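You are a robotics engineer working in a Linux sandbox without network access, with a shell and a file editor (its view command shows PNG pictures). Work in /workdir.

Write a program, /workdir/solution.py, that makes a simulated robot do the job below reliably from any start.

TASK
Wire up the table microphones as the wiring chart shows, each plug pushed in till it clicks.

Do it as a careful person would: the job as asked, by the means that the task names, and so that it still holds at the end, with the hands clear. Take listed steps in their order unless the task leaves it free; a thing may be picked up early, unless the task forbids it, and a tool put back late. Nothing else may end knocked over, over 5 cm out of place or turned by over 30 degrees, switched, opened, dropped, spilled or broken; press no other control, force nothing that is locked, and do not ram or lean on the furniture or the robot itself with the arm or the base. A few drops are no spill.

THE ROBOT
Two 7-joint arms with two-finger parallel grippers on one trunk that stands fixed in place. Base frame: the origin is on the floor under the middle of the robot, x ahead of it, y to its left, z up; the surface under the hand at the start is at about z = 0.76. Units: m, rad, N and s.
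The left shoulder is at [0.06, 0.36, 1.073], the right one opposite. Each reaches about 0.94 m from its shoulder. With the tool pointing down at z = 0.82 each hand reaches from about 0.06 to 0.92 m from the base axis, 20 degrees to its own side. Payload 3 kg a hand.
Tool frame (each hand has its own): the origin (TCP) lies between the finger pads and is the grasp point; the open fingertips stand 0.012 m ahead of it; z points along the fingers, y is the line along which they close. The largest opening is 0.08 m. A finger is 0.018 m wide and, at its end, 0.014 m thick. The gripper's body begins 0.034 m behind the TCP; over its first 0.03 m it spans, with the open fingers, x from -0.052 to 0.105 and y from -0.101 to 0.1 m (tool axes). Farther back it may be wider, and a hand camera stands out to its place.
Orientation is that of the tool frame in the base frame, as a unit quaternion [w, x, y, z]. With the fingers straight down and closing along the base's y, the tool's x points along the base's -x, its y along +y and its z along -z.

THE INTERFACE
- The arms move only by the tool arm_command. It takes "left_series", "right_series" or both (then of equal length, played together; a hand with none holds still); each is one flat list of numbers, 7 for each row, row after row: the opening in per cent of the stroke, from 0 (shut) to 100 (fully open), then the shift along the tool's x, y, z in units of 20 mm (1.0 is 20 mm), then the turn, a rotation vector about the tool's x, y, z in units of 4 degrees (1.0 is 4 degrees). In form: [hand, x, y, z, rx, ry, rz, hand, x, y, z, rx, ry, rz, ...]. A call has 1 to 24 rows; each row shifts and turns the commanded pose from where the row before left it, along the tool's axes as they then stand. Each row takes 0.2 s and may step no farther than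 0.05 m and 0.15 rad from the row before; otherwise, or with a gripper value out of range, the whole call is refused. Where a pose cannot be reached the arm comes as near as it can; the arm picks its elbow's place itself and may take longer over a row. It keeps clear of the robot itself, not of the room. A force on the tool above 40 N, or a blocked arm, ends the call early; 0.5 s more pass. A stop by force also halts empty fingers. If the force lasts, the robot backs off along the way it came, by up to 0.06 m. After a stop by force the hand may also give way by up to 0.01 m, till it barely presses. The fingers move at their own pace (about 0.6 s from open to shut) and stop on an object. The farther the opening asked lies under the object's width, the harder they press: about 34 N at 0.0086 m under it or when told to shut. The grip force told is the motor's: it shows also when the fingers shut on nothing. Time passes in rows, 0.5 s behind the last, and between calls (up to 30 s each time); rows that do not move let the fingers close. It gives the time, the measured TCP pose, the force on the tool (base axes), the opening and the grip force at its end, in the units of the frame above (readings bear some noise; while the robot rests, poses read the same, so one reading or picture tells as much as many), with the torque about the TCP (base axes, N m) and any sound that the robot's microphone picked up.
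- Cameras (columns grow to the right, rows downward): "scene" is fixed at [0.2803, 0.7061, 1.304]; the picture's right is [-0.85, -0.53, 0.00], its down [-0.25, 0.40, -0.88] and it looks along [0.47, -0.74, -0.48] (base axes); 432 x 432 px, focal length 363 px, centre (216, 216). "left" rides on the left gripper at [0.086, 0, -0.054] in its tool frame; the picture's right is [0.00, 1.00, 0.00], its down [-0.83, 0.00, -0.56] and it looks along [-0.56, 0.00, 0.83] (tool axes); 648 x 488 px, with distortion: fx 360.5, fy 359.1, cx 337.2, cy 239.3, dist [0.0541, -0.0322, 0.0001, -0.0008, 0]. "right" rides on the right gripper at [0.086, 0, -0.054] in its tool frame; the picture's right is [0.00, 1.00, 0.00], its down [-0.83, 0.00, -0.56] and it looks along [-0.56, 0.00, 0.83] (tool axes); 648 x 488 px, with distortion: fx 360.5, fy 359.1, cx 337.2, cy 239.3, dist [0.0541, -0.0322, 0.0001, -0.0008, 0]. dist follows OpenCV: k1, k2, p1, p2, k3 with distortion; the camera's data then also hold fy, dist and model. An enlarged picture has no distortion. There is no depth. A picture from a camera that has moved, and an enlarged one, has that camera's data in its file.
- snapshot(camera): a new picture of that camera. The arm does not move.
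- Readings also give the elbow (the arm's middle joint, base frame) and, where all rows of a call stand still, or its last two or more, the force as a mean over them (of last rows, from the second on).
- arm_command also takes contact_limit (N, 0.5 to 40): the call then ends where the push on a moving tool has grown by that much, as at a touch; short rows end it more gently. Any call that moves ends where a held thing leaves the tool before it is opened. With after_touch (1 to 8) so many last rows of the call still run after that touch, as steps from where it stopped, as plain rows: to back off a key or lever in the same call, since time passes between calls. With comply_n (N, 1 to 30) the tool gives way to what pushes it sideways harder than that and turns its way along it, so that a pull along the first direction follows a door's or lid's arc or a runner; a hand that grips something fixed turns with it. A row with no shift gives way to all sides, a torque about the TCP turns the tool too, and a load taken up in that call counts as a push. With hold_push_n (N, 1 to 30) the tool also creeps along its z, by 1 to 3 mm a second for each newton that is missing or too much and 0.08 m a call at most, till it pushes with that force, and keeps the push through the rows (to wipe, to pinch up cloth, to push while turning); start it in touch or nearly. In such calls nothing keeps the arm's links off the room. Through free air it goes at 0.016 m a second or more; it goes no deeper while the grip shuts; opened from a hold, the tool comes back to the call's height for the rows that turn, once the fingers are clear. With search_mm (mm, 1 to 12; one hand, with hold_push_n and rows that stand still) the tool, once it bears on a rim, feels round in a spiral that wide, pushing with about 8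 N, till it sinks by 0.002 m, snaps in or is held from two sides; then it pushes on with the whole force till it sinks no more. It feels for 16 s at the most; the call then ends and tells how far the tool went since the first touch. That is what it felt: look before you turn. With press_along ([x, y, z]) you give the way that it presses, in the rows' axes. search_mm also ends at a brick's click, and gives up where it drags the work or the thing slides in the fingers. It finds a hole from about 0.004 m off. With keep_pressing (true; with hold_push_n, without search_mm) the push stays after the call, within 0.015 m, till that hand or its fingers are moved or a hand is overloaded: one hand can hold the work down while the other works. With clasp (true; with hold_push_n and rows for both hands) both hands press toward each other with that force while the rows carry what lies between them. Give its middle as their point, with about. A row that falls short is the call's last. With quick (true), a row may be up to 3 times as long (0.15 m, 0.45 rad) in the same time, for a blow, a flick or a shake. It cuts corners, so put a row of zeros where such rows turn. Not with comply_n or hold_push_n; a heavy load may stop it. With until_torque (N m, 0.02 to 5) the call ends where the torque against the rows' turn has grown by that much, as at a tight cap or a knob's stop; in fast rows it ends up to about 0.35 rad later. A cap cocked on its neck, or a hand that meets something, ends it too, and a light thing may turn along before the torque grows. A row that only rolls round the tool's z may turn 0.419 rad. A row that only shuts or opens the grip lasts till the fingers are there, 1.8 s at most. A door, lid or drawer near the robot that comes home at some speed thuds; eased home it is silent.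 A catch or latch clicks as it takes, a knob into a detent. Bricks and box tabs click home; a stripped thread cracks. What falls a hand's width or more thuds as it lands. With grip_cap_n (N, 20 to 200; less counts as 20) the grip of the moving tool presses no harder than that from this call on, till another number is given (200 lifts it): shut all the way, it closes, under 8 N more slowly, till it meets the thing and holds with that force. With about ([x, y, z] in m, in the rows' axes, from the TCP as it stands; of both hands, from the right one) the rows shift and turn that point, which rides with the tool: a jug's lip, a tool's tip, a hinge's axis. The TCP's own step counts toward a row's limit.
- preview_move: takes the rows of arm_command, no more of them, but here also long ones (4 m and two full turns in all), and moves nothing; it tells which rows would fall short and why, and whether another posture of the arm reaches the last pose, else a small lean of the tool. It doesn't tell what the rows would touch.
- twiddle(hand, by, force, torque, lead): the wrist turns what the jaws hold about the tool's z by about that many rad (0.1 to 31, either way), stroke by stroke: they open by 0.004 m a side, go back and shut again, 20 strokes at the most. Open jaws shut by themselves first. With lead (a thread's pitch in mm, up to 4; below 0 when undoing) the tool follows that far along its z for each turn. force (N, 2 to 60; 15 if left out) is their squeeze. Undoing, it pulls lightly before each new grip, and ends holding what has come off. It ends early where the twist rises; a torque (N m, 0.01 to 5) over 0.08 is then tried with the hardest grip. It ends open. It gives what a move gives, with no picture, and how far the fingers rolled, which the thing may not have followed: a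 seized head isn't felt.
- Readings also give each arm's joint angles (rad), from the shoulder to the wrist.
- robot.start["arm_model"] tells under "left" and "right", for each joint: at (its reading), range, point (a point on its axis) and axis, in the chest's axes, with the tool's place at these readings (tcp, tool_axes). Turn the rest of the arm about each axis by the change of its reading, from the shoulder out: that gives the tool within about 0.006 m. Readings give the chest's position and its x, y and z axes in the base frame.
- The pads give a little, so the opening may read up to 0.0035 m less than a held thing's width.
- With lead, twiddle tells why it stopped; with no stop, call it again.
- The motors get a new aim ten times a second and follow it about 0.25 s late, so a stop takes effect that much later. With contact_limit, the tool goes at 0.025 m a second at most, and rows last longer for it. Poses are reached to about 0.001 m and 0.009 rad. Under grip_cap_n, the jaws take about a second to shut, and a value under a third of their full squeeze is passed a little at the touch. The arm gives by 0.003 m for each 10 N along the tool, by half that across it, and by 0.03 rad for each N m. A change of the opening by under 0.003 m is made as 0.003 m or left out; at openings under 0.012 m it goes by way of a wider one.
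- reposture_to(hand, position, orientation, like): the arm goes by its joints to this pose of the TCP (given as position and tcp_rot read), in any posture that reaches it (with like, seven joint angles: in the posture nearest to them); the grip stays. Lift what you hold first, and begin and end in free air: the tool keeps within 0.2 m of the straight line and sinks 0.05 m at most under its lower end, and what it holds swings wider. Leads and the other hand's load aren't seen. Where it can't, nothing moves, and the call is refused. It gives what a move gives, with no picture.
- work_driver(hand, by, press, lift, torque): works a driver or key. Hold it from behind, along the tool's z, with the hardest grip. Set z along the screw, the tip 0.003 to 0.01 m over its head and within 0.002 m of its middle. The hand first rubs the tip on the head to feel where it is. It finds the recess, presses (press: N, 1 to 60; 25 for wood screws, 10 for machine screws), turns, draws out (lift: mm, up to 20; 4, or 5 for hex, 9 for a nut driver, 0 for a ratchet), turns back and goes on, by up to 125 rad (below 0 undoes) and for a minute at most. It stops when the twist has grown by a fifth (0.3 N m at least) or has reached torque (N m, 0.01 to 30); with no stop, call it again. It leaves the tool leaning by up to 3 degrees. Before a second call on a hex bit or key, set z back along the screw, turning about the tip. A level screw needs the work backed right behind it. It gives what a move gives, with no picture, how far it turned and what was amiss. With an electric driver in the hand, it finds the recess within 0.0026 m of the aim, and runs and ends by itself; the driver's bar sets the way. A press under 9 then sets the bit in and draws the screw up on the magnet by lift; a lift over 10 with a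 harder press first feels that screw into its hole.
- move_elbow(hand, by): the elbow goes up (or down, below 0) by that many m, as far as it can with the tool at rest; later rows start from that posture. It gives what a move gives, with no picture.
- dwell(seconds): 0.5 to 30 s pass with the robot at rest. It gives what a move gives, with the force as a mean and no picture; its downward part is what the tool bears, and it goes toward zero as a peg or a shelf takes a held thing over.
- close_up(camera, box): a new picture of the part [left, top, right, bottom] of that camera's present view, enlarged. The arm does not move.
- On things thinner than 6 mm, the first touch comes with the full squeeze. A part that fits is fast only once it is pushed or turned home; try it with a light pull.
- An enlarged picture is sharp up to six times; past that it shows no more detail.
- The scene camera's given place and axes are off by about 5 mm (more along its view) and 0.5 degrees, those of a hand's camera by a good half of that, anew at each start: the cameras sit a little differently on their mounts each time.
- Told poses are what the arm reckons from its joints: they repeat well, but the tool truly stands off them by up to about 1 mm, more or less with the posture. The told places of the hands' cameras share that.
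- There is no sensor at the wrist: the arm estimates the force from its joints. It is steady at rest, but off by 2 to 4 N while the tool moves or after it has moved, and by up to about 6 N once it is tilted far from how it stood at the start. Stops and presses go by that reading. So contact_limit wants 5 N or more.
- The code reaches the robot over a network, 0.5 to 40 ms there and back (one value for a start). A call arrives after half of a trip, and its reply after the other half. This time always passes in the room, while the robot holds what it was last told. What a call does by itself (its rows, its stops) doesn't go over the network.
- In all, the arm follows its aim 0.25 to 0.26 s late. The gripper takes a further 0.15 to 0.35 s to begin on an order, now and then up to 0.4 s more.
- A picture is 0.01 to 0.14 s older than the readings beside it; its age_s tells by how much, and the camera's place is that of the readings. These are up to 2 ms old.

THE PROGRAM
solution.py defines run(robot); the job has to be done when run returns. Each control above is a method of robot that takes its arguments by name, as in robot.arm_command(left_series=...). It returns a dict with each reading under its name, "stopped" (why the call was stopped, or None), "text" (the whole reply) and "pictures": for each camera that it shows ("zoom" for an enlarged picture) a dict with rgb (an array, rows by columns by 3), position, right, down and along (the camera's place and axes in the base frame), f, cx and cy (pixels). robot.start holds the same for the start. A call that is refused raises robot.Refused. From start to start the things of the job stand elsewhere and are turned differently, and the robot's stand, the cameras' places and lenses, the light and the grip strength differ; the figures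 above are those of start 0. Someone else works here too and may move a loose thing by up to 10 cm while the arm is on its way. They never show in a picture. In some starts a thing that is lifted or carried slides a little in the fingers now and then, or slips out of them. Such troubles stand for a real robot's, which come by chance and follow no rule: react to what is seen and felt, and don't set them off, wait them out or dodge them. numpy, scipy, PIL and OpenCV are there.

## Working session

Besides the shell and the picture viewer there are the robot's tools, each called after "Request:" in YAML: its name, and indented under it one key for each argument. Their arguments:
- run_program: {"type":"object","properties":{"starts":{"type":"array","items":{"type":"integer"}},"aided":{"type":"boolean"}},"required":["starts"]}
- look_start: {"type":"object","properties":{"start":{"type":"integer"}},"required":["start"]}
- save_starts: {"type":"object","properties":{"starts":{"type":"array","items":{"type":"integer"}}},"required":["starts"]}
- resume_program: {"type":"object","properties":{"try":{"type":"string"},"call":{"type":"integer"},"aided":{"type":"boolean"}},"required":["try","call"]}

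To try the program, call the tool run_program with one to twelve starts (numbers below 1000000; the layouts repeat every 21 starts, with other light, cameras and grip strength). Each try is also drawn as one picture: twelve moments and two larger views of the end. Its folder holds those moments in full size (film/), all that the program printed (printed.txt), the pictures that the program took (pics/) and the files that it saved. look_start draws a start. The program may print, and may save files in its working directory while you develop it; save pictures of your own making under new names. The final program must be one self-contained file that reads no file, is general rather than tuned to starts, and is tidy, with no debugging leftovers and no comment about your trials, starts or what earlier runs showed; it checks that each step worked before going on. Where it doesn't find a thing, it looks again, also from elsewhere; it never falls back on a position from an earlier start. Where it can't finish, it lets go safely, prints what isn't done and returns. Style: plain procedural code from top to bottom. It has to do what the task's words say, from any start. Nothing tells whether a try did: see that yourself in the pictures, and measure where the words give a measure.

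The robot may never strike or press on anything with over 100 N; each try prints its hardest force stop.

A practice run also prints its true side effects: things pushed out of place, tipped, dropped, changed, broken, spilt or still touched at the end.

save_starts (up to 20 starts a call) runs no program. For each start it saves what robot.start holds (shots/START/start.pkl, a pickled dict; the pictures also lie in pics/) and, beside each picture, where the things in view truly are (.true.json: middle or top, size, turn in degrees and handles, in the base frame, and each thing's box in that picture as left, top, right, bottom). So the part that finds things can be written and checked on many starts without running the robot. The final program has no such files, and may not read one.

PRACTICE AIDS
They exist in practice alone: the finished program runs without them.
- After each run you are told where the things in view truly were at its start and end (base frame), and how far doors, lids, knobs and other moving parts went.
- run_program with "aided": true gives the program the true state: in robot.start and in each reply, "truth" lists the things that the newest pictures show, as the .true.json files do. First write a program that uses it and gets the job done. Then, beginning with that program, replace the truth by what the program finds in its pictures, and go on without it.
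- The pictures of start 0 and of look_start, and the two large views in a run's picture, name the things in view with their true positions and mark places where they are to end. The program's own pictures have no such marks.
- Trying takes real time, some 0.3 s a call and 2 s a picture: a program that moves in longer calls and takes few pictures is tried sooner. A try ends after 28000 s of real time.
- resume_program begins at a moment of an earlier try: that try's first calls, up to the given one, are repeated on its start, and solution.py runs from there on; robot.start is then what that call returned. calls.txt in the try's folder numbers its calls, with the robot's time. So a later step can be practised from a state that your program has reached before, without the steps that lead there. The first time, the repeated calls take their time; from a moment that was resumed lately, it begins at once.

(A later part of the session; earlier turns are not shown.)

```bash
cd /workdir; cat src/e_moves.py src/f_plug.py; cat dev/dbg.py dev/data.py dev/off.py dev/mk.sh dev/sh.py
```

```text
# ---------------------------------------------------------------- moving among the units

WORK_TILT = 30
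TRAVEL_Z, CARRY_Z = 0.90, 0.812
# Corners of a hand in its tool frame: fingers, body, the nose on its front and the camera behind.
HAND_OUTLINE = np.array(
    [(x, y, 0.012) for x in (-0.009, 0.009) for y in (-0.03, 0, 0.03)]
    + [(x, y, z) for y in np.linspace(-0.101, 0.101, 9) for x, z in ((-0.017, -0.034), (0.017, -0.034), (-0.03, -0.07), (0.03, -0.07))]
    + [(-0.052, y, -0.046) for y in (-0.01, 0.01)]
    + [(x, y, z) for y in (-0.02, 0.02) for x, z in ((0.08, -0.034), (0.105, -0.064), (0.06, -0.06))])


def gap_to(unit, points):
    """Distance of points from a unit's box; 0 inside."""
    depth, width, height = unit['size']
    local = (points - unit['place']) @ np.column_stack([ahead(unit['heading']), leftward(unit['heading']), UP])
    outside = np.abs(local - [depth / 2, 0, 0]) - [depth / 2, width / 2, height]
    return np.linalg.norm(np.maximum(outside, 0), axis=-1)


def hand_room(point, *angles):
    """The least distance between a hand in this stance and the units."""
    outline = point + HAND_OUTLINE @ tool_axes(*angles).T
    return min(gap_to(unit, outline).min() for unit in state['units'].values())


def way_room(stances):
    return min(hand_room(*(a + (b - a) * share for a, b in zip(begin, end)))
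               for begin, end in zip(stances, stances[1:]) for share in np.linspace(0, 1, 12))


def travel(hand, point, heading, tilt, roll=0.0):
    """Takes an empty hand to a stance, over the top of whatever is between."""
    here = stance(hand)
    there = (point, wrist_heading(hand, point, heading), tilt, roll)
    level = max(TRAVEL_Z, min(here[0][2], point[2]))
    stances = [there]
    if here[0][2] < level - 0.005:
        stances.insert(0, (at_height(here[0], level), *here[1:]))
    if point[2] < level - 0.005:
        stances.insert(-1, (at_height(point, level), *there[1:]))
    return go(hand, stances)


def park(hand):
    state['opening'][hand] = 0.08
    travel(hand, np.array([0.36, 0.36 * SIDE[hand], 0.98]), 0, 0)


def take_turn(hand):
    """Parks the other hand, if it was the last to work."""
    if state.get('working') != hand:
        park('left' if hand == 'right' else 'right')
    state['working'] = hand


def unit_of(socket):
    return next(unit for unit in state['units'].values() if socket in unit['sockets'])


def survey_units():
    views = []
    for hand, stops in (('right', (-0.25, -0.52)), ('left', (0.0, 0.26))):
        take_turn(hand)
        seen = []
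        for y in stops:
            travel(hand, np.array([0.62, y, 0.925]), 0, 22)
            seen.append(look(hand))
        calibrate(hand, seen + [state['first view'][hand]])
        views += seen
    state['units'] = find_units(views)
    return views


def measure_sockets(hand, names):
    """Looks at each socket from where the hand will stand to plug in, and notes where it is."""
    take_turn(hand)
    state['opening'][hand] = 0.08
    views = {}
    for name in names:
        unit = unit_of(name)
        there = (socket_place(unit, name) - 0.06 * ahead(unit['heading']) + 0.04 * UP, unit['heading'], WORK_TILT)
        if views and way_room([stance(hand), there]) > 0.015:
            go(hand, [there])
        else:
            travel(hand, *there)
        views[name] = look(hand)
    for unit in state['units'].values():
        own = [views[name] for name in names if name in unit['sockets']]
        for name, view, ray in fit_unit(unit, own) if own else []:
            if view is views.get(name):
                normal = ahead(unit['heading'])
                state['sockets'][hand, name] = view['origin'] + ray * ((unit['place'] - view['origin']) @ normal) / (ray @ normal)


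# ---------------------------------------------------------------- handling a plug

GRASP_Z, GRASP_BACK = 0.776, 0.010


def grasp_place(plug):
    return at_height(plug['place'] - GRASP_BACK * ahead(plug['heading']), GRASP_Z)


def settle(hand, point, heading, tilt, offset=np.zeros(3), within=0.0004):
    """Corrects the hand till the point that rides at this offset in its tool frame is at the given place."""
    for _ in range(4):
        here, axes = tool_pose(hand)
        if np.linalg.norm(here + axes @ offset - point) < within:
            break
        go(hand, [(point - tool_axes(heading, tilt) @ offset, heading, tilt)])


def pick_up(hand, plug):
    state['opening'][hand] = BODY_WIDTH[plug['colour']] + 0.014
    point = grasp_place(plug)
    heading = wrist_heading(hand, point, plug['heading'])
    travel(hand, point + 0.05 * UP, heading, WORK_TILT)
    dbg_look(hand, 'hover')
    go(hand, [(point + 0.008 * UP, heading, WORK_TILT)], step=0.02)
    go(hand, [(point, heading, WORK_TILT)], step=0.004)
    set_fingers(hand, 0.0)
    here, axes = tool_pose(hand)
    tip = axes.T @ (at_height(plug['place'], PLUG_Z) - here
                    + (BODY_LENGTH / 2 + TIP_LENGTH[plug['colour']]) * ahead(heading))
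    dbg('picked', plug['colour'], state['now'][hand + '_opening'], stance(hand), 'aim', point, heading)
    dbg_look(hand, 'grasp')
    return {'colour': plug['colour'], 'tip': tip * [1, 0, 1], 'tilt': stance(hand)[2]}


def carry(hand, point, heading, tilt):
    """Takes a held plug to a stance, low over the table and round the units."""
    here = stance(hand)
    level = max(CARRY_Z, point[2] + 0.005)
    lifted = (at_height(here[0], max(CARRY_Z, here[0][2])), *here[1:])
    there = (at_height(point, level), wrist_heading(hand, point, heading), tilt)
    ways = [[lifted, there]]
    for back in (0.02, 0.05, 0.08, 0.11):
        ways.append([lifted, (lifted[0] - [back, 0, 0], *lifted[1:]), (there[0] - [back / 2, 0, 0], *there[1:]), there])
    need = min(0.008, hand_room(*lifted) - 0.001, hand_room(*there) - 0.001)
    way = next((way for way in ways if way_room(way) >= need), ways[-1])
    return go(hand, way, step=0.025)


def push_in(hand, held, socket):
    unit, mouth = unit_of(socket), state['sockets'][hand, socket]
    inward, length = ahead(unit['heading']), TIP_LENGTH[held['colour']]
    heading, tilt = unit['heading'], held['tilt']
    offset = tool_axes(heading, tilt) @ held['tip']
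    carry(hand, mouth - 0.035 * inward - offset, heading, tilt)
    dbg_look(hand, 'before')
    go(hand, [(mouth - 0.02 * inward - offset, heading, tilt), (mouth - 0.005 * inward - offset, heading, tilt)], step=0.015)
    settle(hand, mouth - 0.005 * inward, heading, tilt, held['tip'])

    def where():
        here, axes = tool_pose(hand)
        d = here + axes @ held['tip'] - mouth
        return np.round(1000 * np.array([d @ inward, d @ leftward(heading), d[2]]), 1)

    def force():
        return np.round(np.array(state['now'][hand + '_force']) @ np.column_stack([inward, leftward(heading), UP]), 1)
    dbg('aligned', socket, where(), force())
    reply = shift(hand, (0.005 + length) * inward, step=0.0015, contact_limit=7)
    dbg(' touched', where(), force(), heard(reply), (reply['stopped'] or '')[:40])
    clicked = 'snap' in heard(reply)
    if not clicked and where()[0] < 4:
        reply = play(hand, [[0] * 7] * 5, hold_push_n=10, search_mm=4, press_along=list(tool_pose(hand)[1].T @ inward))
        dbg(' searched', where(), force(), heard(reply), (reply['stopped'] or '')[:60], reply['t'])
        clicked = 'snap' in heard(reply)
    curve = []
    for _ in range(24):
        if clicked or force()[0] < -32 or where()[0] > 26:
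            break
        reply = shift(hand, 0.0015 * inward)
        curve.append(f"{where()[0]:.1f}:{-force()[0]:.0f}")
        clicked = 'snap' in heard(reply)
    dbg(' pushed', ' '.join(curve), where(), force(), heard(reply), (reply['stopped'] or '')[:60])
    return clicked


def heard(reply):
    return ' '.join(line for line in reply['text'].split('\n') if line.startswith('heard'))


def let_go(hand, colour):
    set_fingers(hand, BODY_WIDTH[colour] + 0.014)
    shift(hand, 0.04 * UP - 0.02 * ahead(stance(hand)[1]))

import pickle
DBG = {'n': 0}
np.set_printoptions(precision=4, suppress=True, linewidth=200)
def dbg(*a):
    def f(x):
        if isinstance(x, (float, np.floating)): return round(float(x), 4)
        if isinstance(x, np.ndarray): return np.round(x, 4).tolist()
        if isinstance(x, (tuple, list)): return [f(y) for y in x]
        return x
    with open('log.txt', 'a') as o: print(f"[{state['now']['t']:.0f}]", *[f(x) for x in a], file=o)
def dbg_keep(view, tag):
    DBG['n'] += 1
    v = dict(view); v['rgb'] = view['rgb'].astype(np.uint8); v['truth'] = state['now'].get('truth'); v['t'] = state['now']['t']
    v['units'] = state.get('units'); v['plugged'] = dict(state.get('plugged', {}))
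    pickle.dump(v, open(f"v{DBG['n']:03d}_{tag}.pkl", 'wb'))
def dbg_look(hand, tag):
    v = look(hand); dbg_keep(v, tag); return v
def V(*a): return np.array(a, float)
import sys,os; sys.path.insert(0,'/workdir/dev')
from off import *
import numpy as np, cv2
def loadv(f):
    v=pickle.load(open(f,'rb')); v['rgb']=v['rgb'].astype(np.float32); return v
def true_plugs(g,truth):
    out=[]; k=-1
    for t in truth or []:
        if 'lead' in t['name']: k+=1
        elif 'plug' in t['name']:
            c=t['name'].split()[0]; h=t['yaw']+90
            out.append({'colour':c,'heading':h,'tilt':t['tilt'],'lead':k,'place':np.array(t['centre'])-g['ahead'](h)*(g['TIP_LENGTH'][c]-g['BOOT_LENGTH'])/2})
    return out
def layout(g,s):
    f=f'/workdir/dev/cache/l{s}.pkl'
    if not os.path.exists(f):
        os.makedirs('/workdir/dev/cache',exist_ok=True)
        if s<10:
            import t_units; V=t_units.prep(s); gg=t_units.g
            units=gg['find_units']([v for n,v in V.items() if n[0]=='u' or 'right' in n]); over=[v for n,v in V.items() if n[0]=='o']; allv=list(V.values())
        else:
            allv=[loadv(x) for x in sorted(glob.glob(f'/workdir/runs/025_start{s}/v*.pkl'))]; over=allv[4:]; units=allv[-1]['units']; gg=g
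        if units:
            for u in units.values(): gg['fit_unit'](u,allv)
        plugs=[]
        for v in over:
            for p in true_plugs(g,v['truth']):
                if not any(np.linalg.norm(p['place']-q['place'])<0.004 for q in plugs): plugs.append(p)
        pickle.dump((over,units,plugs),open(f,'wb'))
    return pickle.load(open(f,'rb'))
import sys,glob,pickle,time
def load_src(*parts):
    g={}
    for f in sorted(glob.glob('/workdir/src/*.py')):
        if not parts or f.split('/')[-1][0] in parts: exec(compile(open(f).read(),f,'exec'),g)
    return g
def L(run,name): return pickle.load(open(f'/workdir/runs/{run}/{name}.pkl','rb'))
def sheet(ims,cols,out='/workdir/v/a.png',scale=1):
    import numpy as np,cv2
    ims=[cv2.cvtColor(i,cv2.COLOR_GRAY2RGB) if i.ndim==2 else i for i in ims]
    h=max(i.shape[0] for i in ims); w=max(i.shape[1] for i in ims)
    M=np.zeros((h*((len(ims)+cols-1)//cols),w*cols,3),np.uint8)
    for k,i in enumerate(ims): M[k//cols*h:k//cols*h+i.shape[0],k%cols*w:k%cols*w+i.shape[1]]=i
    if scale!=1: M=cv2.resize(M,None,fx=scale,fy=scale,interpolation=cv2.INTER_AREA if scale<1 else cv2.INTER_CUBIC)
    cv2.imwrite(out,M[:,:,::-1])
def views_of(g,run,names):
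    out=[]
    for n in names:
        p=L(run,n); hand='left' if 'left' in n else 'right'
        g['state'].setdefault('mount',{h:g['CAMERA_MOUNT'] for h in ('left','right')})
        g['state']['now']=p['now']; v=g['make_view'](hand,p); v['name']=n; v['truth']=p['now'].get('truth'); v['told']=p['position']; out.append(v)
    return out
#!/bin/bash
cd /workdir; cat src/*.py dev/dbg.py "$@" > solution.py; python3 -m py_compile solution.py
import sys; sys.path.insert(0,'/workdir/dev')
from off import *
import numpy as np, cv2, os, re
run=sys.argv[1]; pat=sys.argv[2]; cols=int(sys.argv[3]); sc=float(sys.argv[4])
ims=[]
for r in sorted(glob.glob(f'/workdir/runs/{run}')):
  for f in sorted(glob.glob(f'{r}/v*.pkl')):
    n=os.path.basename(f)[:-4]
    if re.search(pat,n):
        v=pickle.load(open(f,'rb')); im=np.ascontiguousarray(v['rgb'][::-1,::-1]); cv2.putText(im,f"{os.path.basename(r)} {n} t{v['t']:.0f}",(4,480),0,0.6,(0,255,0),2); ims.append(im)
sheet(ims,cols,scale=sc)
```

```bash
cd /workdir; cat dev/p8.py dev/p10.py dev/p11.py dev/t_leads.py dev/t_ortho.py
```

```text
def true_leads():
    T = state['now']['truth']; out = []
    def mk(t):
        c = t['name'].split()[0]; h = t['yaw'] + 90
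        return {'colour': c, 'heading': h, 'tilt': t['tilt'], 'place': np.array(t['centre']) - ahead(h) * (TIP_LENGTH[c] - BOOT_LENGTH) / 2}
    lead = None
    for t in T:
        if 'lead' in t['name']: lead = []; out.append(lead)
        elif 'plug' in t['name'] and lead is not None: lead.append(mk(t))
    return out
def overhead(hand, y):
    state['opening'][hand] = 0.08
    travel(hand, V(0.655, y, 1.0), 0, -18); dbg_look(hand, 'over')
    return true_leads()
def gplace(plug, tilt, back):
    t = np.radians(tilt)
    z = TABLE_Z + 0.0011 + 0.012 * np.cos(t) + 0.009 * np.sin(t)
    return at_height(plug['place'] - back * ahead(plug['heading']), z)
def pick2(hand, plug, tilt, back):
    state['opening'][hand] = BODY_WIDTH[plug['colour']] + 0.014
    point = gplace(plug, tilt, back)
    heading = wrist_heading(hand, point, plug['heading'])
    travel(hand, point + 0.05 * UP, heading, tilt)
    dbg_look(hand, 'hover')
    go(hand, [(point + 0.008 * UP, heading, tilt)], step=0.02)
    go(hand, [(point, heading, tilt)], step=0.004)
    set_fingers(hand, 0.0)
    here, axes = tool_pose(hand)
    tip = axes.T @ (at_height(plug['place'], PLUG_Z) - here + (BODY_LENGTH / 2 + TIP_LENGTH[plug['colour']]) * ahead(heading))
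    dbg_look(hand, 'grasp')
    return {'colour': plug['colour'], 'tip': tip * [1, 0, 1], 'tilt': stance(hand)[2]}
def push2(hand, held, socket, down):
    unit, mouth = unit_of(socket), state['sockets'][hand, socket]
    inward = ahead(unit['heading']); heading, tilt = unit['heading'], held['tilt']
    offset = tool_axes(heading, tilt) @ held['tip']
    carry(hand, mouth - 0.035 * inward - offset, heading, tilt)
    dbg_look(hand, 'before')
    go(hand, [(mouth - 0.02 * inward - offset, heading, tilt), (mouth - 0.005 * inward - offset, heading, tilt)], step=0.015)
    settle(hand, mouth - 0.005 * inward, heading, tilt, held['tip'])
    M = np.column_stack([inward, leftward(heading), UP])
    def where():
        here, axes = tool_pose(hand)
        return np.round(1000 * (here + axes @ held['tip'] - mouth) @ M, 1)
    def rep(tag, reply, pic=True):
        pl = ''
        if pic:
            dbg_look(hand, 'push')
            t = min([t for t in state['now']['truth'] if 'plug' in t['name']], key=lambda t: np.linalg.norm(np.array(t['centre']) - mouth))
            pl = f"plug yaw {wrap(t['yaw'] + 90 - heading):.0f} tilt {t['tilt']}"
        dbg('  ', tag, where(), np.round(np.array(reply[hand + '_force']) @ M, 1), heard(reply), (reply['stopped'] or '')[30:60], pl)
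    reply = shift(hand, 0.0125 * inward, step=0.0015, contact_limit=8); rep('touch', reply, False)
    if where()[0] < 3:
        reply = play(hand, [[0] * 7] * 5, hold_push_n=10, search_mm=4, press_along=list(tool_pose(hand)[1].T @ inward)); rep('search', reply, False)
    if 'snap' in heard(reply): return True
    reply = shift(hand, -down * UP, step=0.002); rep('down', reply)
    for i in range(4):
        reply = shift(hand, 0.004 * inward - 0.0005 * UP, step=0.002); rep('push', reply, i in (1, 3))
        if 'snap' in heard(reply): return True
    return False
def run(robot):
    start(robot)
    survey_units(); h = 'right'
    measure_sockets('right', ['seat 2 OUT', 'seat 3 IN', 'seat 3 OUT', 'seat 4 IN'])
    TECH = [(10, 0.0, 0.004), (10, 0.0, 0.007), (30, 0.004, 0.004), (10, 0.0, 0.002)]
    k = 0
    for a, b in (('seat 3 OUT', 'seat 4 IN'), ('seat 2 OUT', 'seat 3 IN')):
        L = [l for l in overhead(h, -0.38) if len(l) == 2 and l[0]['colour'] == 'blue' and max(p['place'][2] for p in l) < 0.775 and l[0]['place'][1] + l[1]['place'][1] < -0.3]
        opts = []
        tilt, back, down = TECH[k]
        for l in L:
            for A, B in (l, l[::-1]):
                if hand_room(gplace(A, tilt, back), A['heading'], tilt) < 0.004: continue
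                s, s2 = (a, b) if wrap(A['heading']) > 0 else (b, a)
                d = np.linalg.norm(B['place'] - state['sockets'][h, s])
                opts.append((abs(d - 0.3) + 0.3 * A['place'][0], A, B, s, s2))
        if not opts: dbg('no option'); return
        _, A, B, s, s2 = min(opts, key=lambda o: o[0])
        measure_sockets(h, [s, s.replace('IN', 'X').replace('OUT', 'IN').replace('X', 'OUT')])
        dbg('A', s, TECH[k]); k += 1
        ok = push2(h, pick2(h, A, tilt, back), s, down); let_go(h, 'blue')
        if not ok: dbg('FAILED'); 
        m = state['sockets'][h, s]
        measure_sockets(h, [s2, s2.replace('IN', 'X').replace('OUT', 'IN').replace('X', 'OUT')])
        L = overhead(h, np.clip(m[1] + (-0.12 if s == a else 0.12), -0.62, 0))
        l = min([l for l in L if l], key=lambda l: min(np.linalg.norm(p['place'] - m) for p in l))
        B = max(l, key=lambda p: np.linalg.norm(p['place'] - m))
        tilt, back, down = TECH[k]
        dbg('B', s2, TECH[k], B['place'], B['heading']); k += 1
        if len(l) < 2 or hand_room(gplace(B, tilt, back), B['heading'], tilt) < 0.003: continue
        ok = push2(h, pick2(h, B, tilt, back), s2, down); let_go(h, 'blue')
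        if not ok: dbg('FAILED')
    overhead(h, -0.33)

def squeeze_stance(mouth, heading, side, rear, front, top):
    """rear, front: x of the fingertips' inner edges; top: height of the front one over the axis."""
    inward = ahead(heading); base = mouth + side * 0.0138 * leftward(heading)
    p2, p1 = base + rear * inward + 0.001 * UP, base + front * inward + top * UP
    roll = -np.degrees(np.arctan2(p1[2] - p2[2], front - rear))
    axes = tool_axes(heading + 90, 0, roll)
    return ((p1 + p2) / 2 - 0.012 * axes[:, 2], heading + 90, 0, roll), np.linalg.norm(p1 - p2)
def run(robot):
    state.update(robot=robot, now=dict(robot.start), heading={h: 0.0 for h in SIDE}, opening={'left': 0.08, 'right': 0.0}, mount={'left': CAMERA_MOUNT, 'right': CAMERA_MOUNT}, sockets={})
    h = 'right'
    P0, H, T, _ = stance(h); M = np.column_stack([ahead(H), leftward(H), UP])
    def truth(tag):
        dbg_look(h, 'x'); T = state['now']['truth']
        t = min([t for t in T if 'plug' in t['name']], key=lambda t: np.linalg.norm(np.array(t['centre']) - P0))
        dbg(tag, t['centre'], t['yaw'], t['tilt'], [t['centre'] for t in T if 'micro' in t['name']]); return t
    def tips():
        p, A = tool_pose(h); o = state['now'][h + '_opening'] / 2
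        return [np.round(1000 * (p + A @ V(0, s * o, 0.012) - mouth) @ M, 1) for s in (1, -1)]
    def rep(tag, r): dbg(tag, *tips(), np.round(np.array(r[h + '_force']) @ M, 1), r[h + '_ft_torque'], r[h + '_grasp_force'], heard(r), (r['stopped'] or '')[:90])
    t = truth('start')
    mouth = at_height(P0 + (0.010 + 0.013 + 0.013 - 0.0065) * ahead(H), 0.784)
    let_go(h, 'blue')
    side = -1
    st, op = squeeze_stance(mouth, H, side, -0.036, 0.034, 0.0305)
    state['opening'][h] = op
    go(h, [(st[0] + 0.06 * UP, *st[1:])]); truth('above')
    r = go(h, [(st[0] + 0.003 * UP, *st[1:])], step=0.015); rep('near', r)
    for i in range(6):
        r = shift(h, -0.002 * UP); rep('down', r)
        if r[h + '_force'][2] > 7: break
    truth('down')
    top = tips()[1][2] / 1000; low = tips()[0][2] / 1000
    r = shift(h, -0.002 * UP); rep('down', r)
    prev, _ = squeeze_stance(mouth, H, side, -0.036, 0.034, top - low + 0.001)
    for k in range(1, 11):
        st, op = squeeze_stance(mouth, H, side, -0.036 + 0.0018 * k, 0.034 - 0.0018 * k, top - low + 0.001)
        A0, A1 = tool_axes(*prev[1:]), tool_axes(*st[1:])
        row = [op / 0.0008, *(A0.T @ (st[0] - prev[0]) / 0.02), *(Rotation.from_matrix(A0.T @ A1).as_rotvec(degrees=True) / 4)]
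        r = play(h, [row] + [[op / 0.0008] + [0] * 6] * 2); rep(k, r); prev = st; state['opening'][h] = op
        if 'snap' in heard(r): break
    truth('end')
    set_fingers(h, op + 0.008); shift(h, 0.05 * UP); truth('off')

def run(robot):
    start(robot)
    for v in survey_units(): dbg_keep(v, 'unit')
    dbg(state['units'] is not None)
    for h, ys in (('left', (0.33, 0.11)), ('right', (-0.11, -0.33, -0.55))):
        take_turn(h)
        for y in ys:
            travel(h, V(0.655, y, 1.0), 0, -18); dbg_look(h, 'over'); dbg(stance(h))
import sys; sys.path.insert(0,'/workdir/dev')
from data import *
from multiprocessing import Pool
g=load_src()
def one(s):
    over,units,true=layout(g,s); g['state']['units']=units; t0=time.time()
    views=[g['mark_colours'](v) for v in over]; o=f'{s}:'; errs=[]
    for c,n in (('blue',8),('red',2),('white',2)):
        P=g['find_plugs'](views,c); o+=f" {c[0]}{len(P)} {P[min(n,len(P))-1]['fit']:.2f}"+(f"/{P[n]['fit']:.2f}" if len(P)>n else '')
        for t in true:
            if t['colour']!=c: continue
            p=min(P,key=lambda p:np.linalg.norm(p['place']-t['place'])); d=p['place']-t['place']
            errs.append([1000*d@g['ahead'](t['heading']),1000*d@g['leftward'](t['heading']),g['wrap'](p['heading']-t['heading'])])
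        P=P[:n]; good=[];sec=[];ln=[]
        for p in P:
            r=sorted(g['follow_cord'](views,p,[q for q in P if q is not p]),key=lambda r:r[0]); good.append(r[0][0]); ln.append(len(r[0][1])-1)
            if len(r)>1: sec.append(r[1][0]-r[0][0])
        o+=f" cost<{max(good):.0f} L{np.mean(ln)*5:.0f}"+(f" gap>{min(sec):.1f}" if sec else '')+';'
    e=np.array(errs); return o+f" err {np.abs(e).max(0).round(1)} mean {e[:,0].mean():.1f} t{time.time()-t0:.0f}"
if __name__=='__main__':
    with Pool(4) as p: print('\n'.join(p.map(one,range(20))))
import sys; sys.path.insert(0,'/workdir/dev')
from data import *
g=load_src(); ims=[]
x,y=np.meshgrid(np.arange(0.90,0.50,-0.0015),np.arange(0.54,-0.74,-0.0015),indexing='ij'); P=np.dstack([x,y,np.full_like(x,0.765)])
for s in range(int(sys.argv[1]),int(sys.argv[2])):
    over,units,plugs=layout(g,s); print(s,units is not None,len(plugs),end='; ')
    best=np.zeros(x.shape); out=np.zeros(x.shape+(3,))
    for v in over:
        px=g['project'](v,P); w=g['sample'](g['clear_of_fingers'](v),px)/np.linalg.norm(P-v['origin'],axis=-1); c=g['sample'](v['rgb'],px); m=w>best; out[m]=c[m]; best=np.maximum(best,w)
    im=out.astype(np.uint8)
    for u in (units or {}).values():
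        a=[u['place']+k*u['size'][1]/2*g['leftward'](u['heading']) for k in (-1,1)]
        cv2.line(im,*[(int((0.54-p[1])/0.0015),int((0.9-p[0])/0.0015)) for p in a],(0,255,0),1)
    cv2.putText(im,str(s),(4,20),0,0.7,(255,255,0),2); ims.append(im)
sheet(ims,2)
```

```bash
cd /workdir; python3 dev/t_ortho.py 0 10; cp v/a.png v/m0.png; python3 dev/t_ortho.py 10 20; cp v/a.png v/m1.png
```

```text
0 True 11; 1 True 10; 2 True 11; 3 True 11; 4 True 11; 5 True 11; 6 True 10; 7 True 11; 8 True 10; 9 True 12; 10 True 10; 11 True 10; 12 True 11; 13 True 10; 14 True 10; 15 True 11; 16 True 11; 17 True 11; 18 True 10; 19 True 11; 
```

View /workdir/v/m0.png

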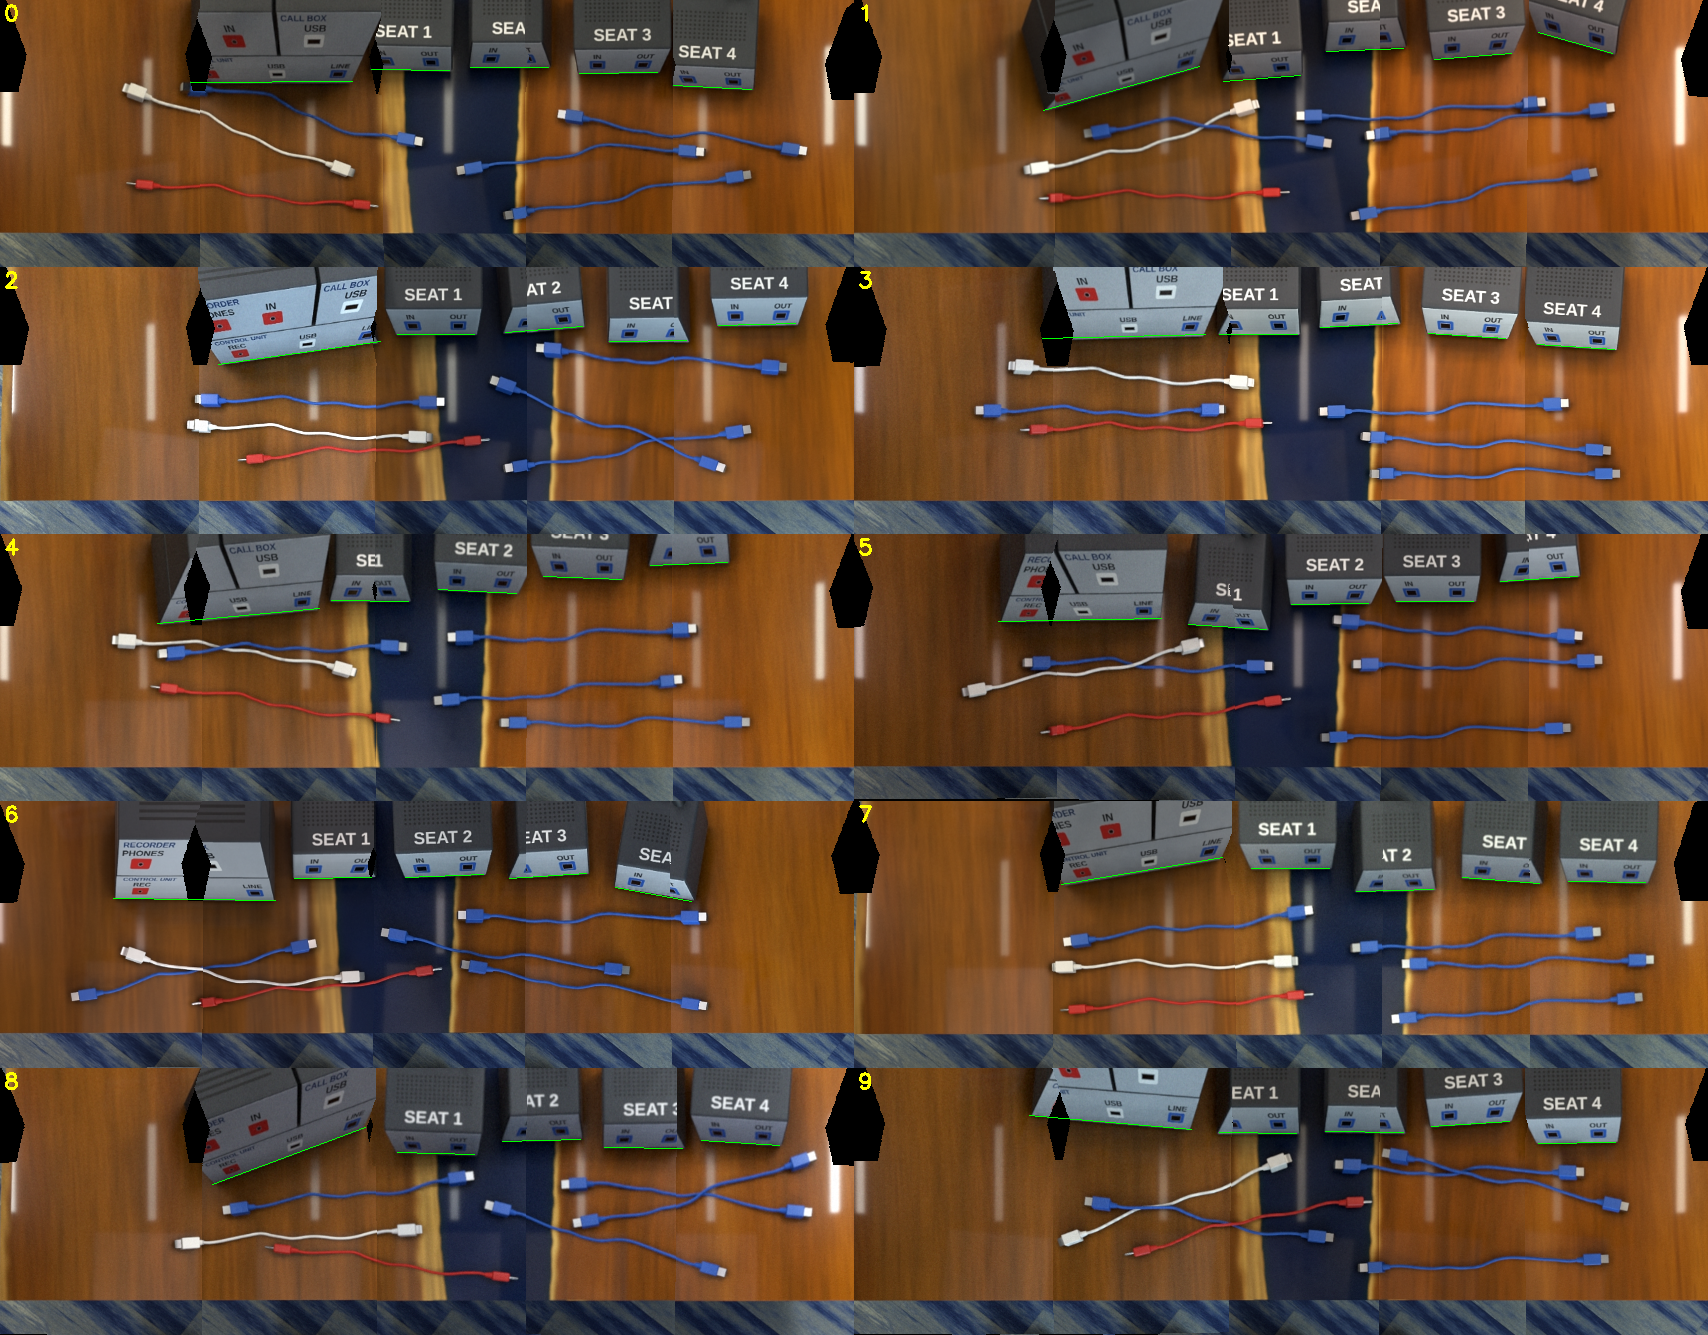

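View /workdir/v/m1.png

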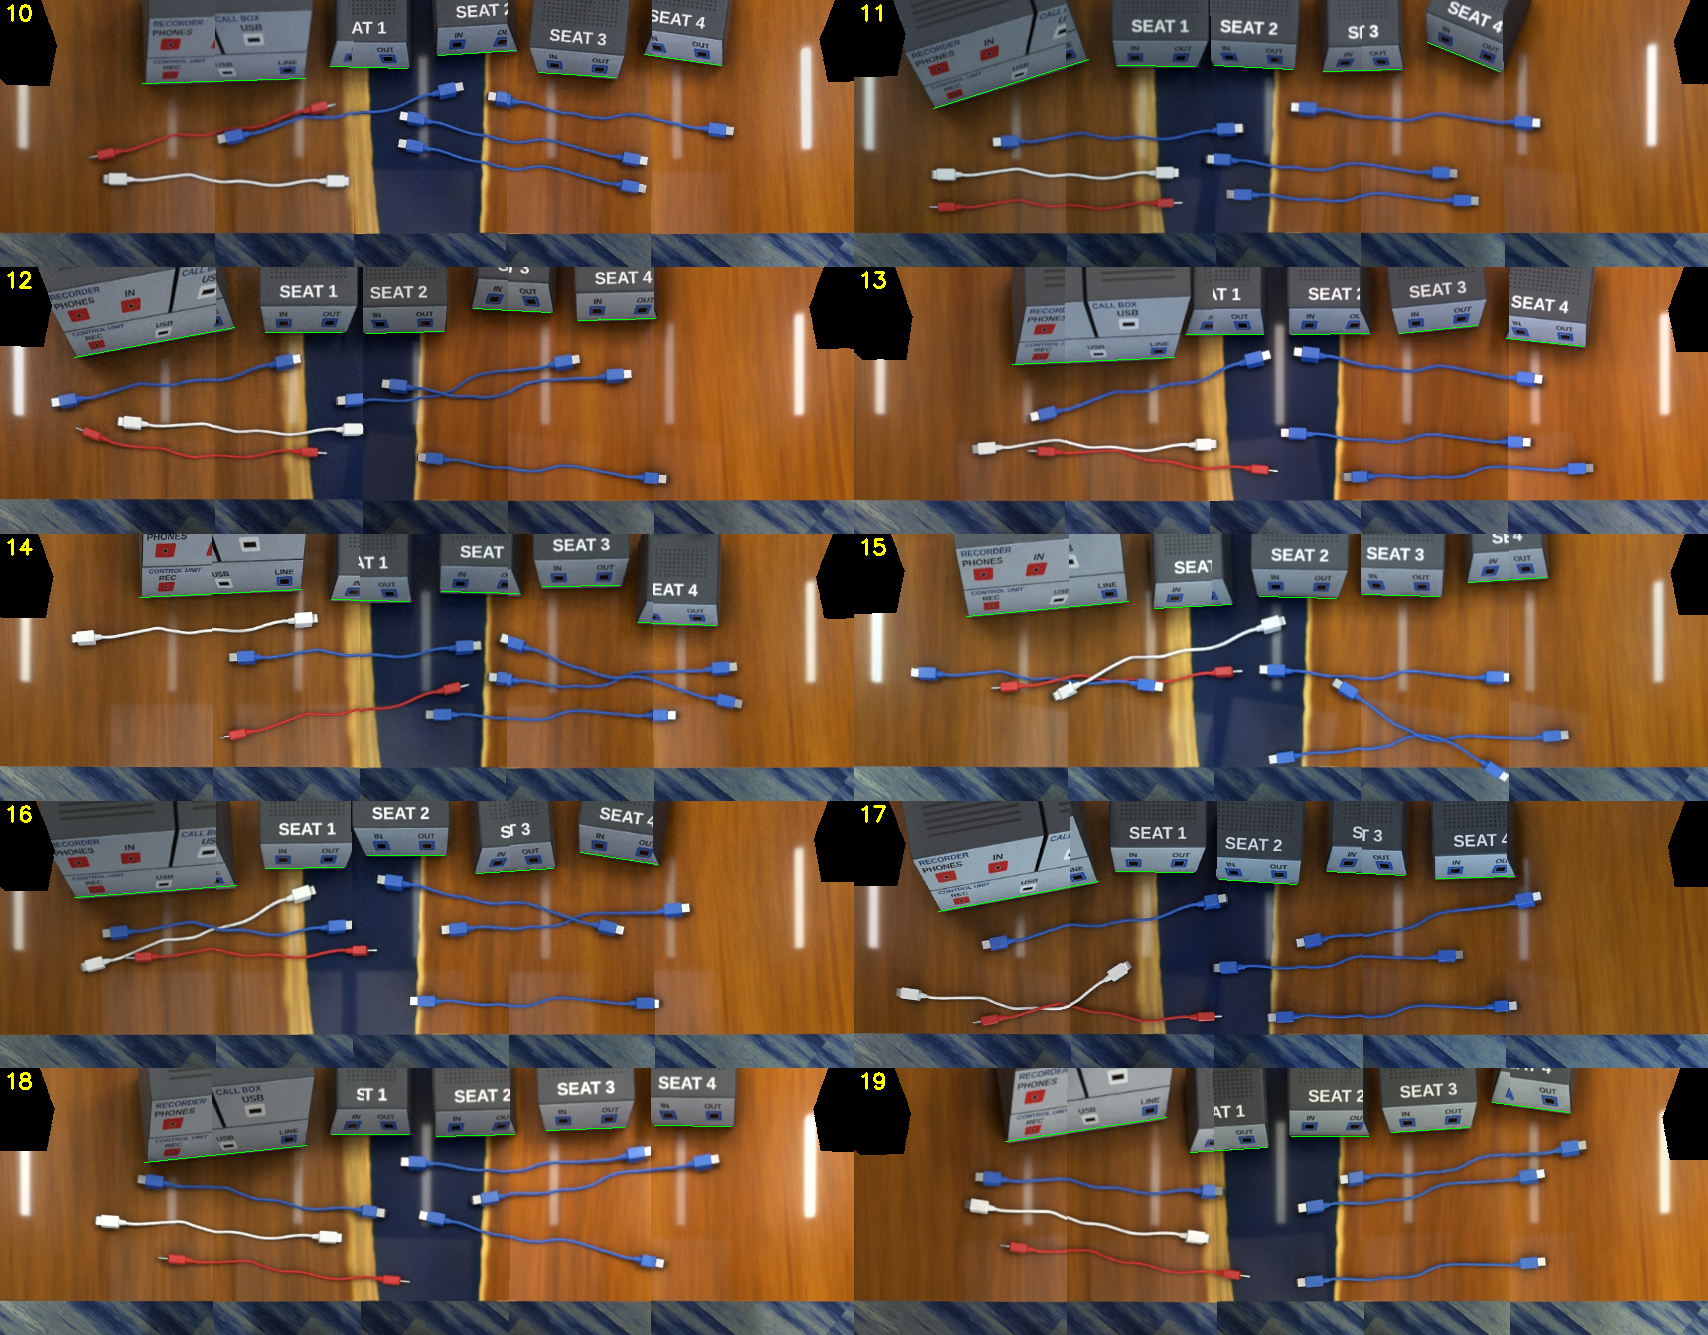

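```bash
cd /workdir; ls runs/017_start10 runs/014_start0 | head -80; python3 dev/sh.py '017_start1[01]' 'hover|grasp|before' 3 0.9
```

```text
runs/014_start0:
calls.txt
film
film.png
log.txt
pics
printed.txt
solution.py
v001_unit.pkl
v002_unit.pkl
v003_unit.pkl
v004_unit.pkl
v005_over.pkl
v006_hover.pkl
v007_grasp.pkl
v008_before.pkl
v009_over.pkl
v010_hover.pkl
v011_grasp.pkl
v012_before.pkl

runs/017_start10:
calls.txt
film
film.png
log.txt
pics
printed.txt
solution.py
v001_unit.pkl
v002_unit.pkl
v003_unit.pkl
v004_unit.pkl
v005_over.pkl
v006_over.pkl
v007_hover.pkl
v008_grasp.pkl
v009_before.pkl
v010_over.pkl
```

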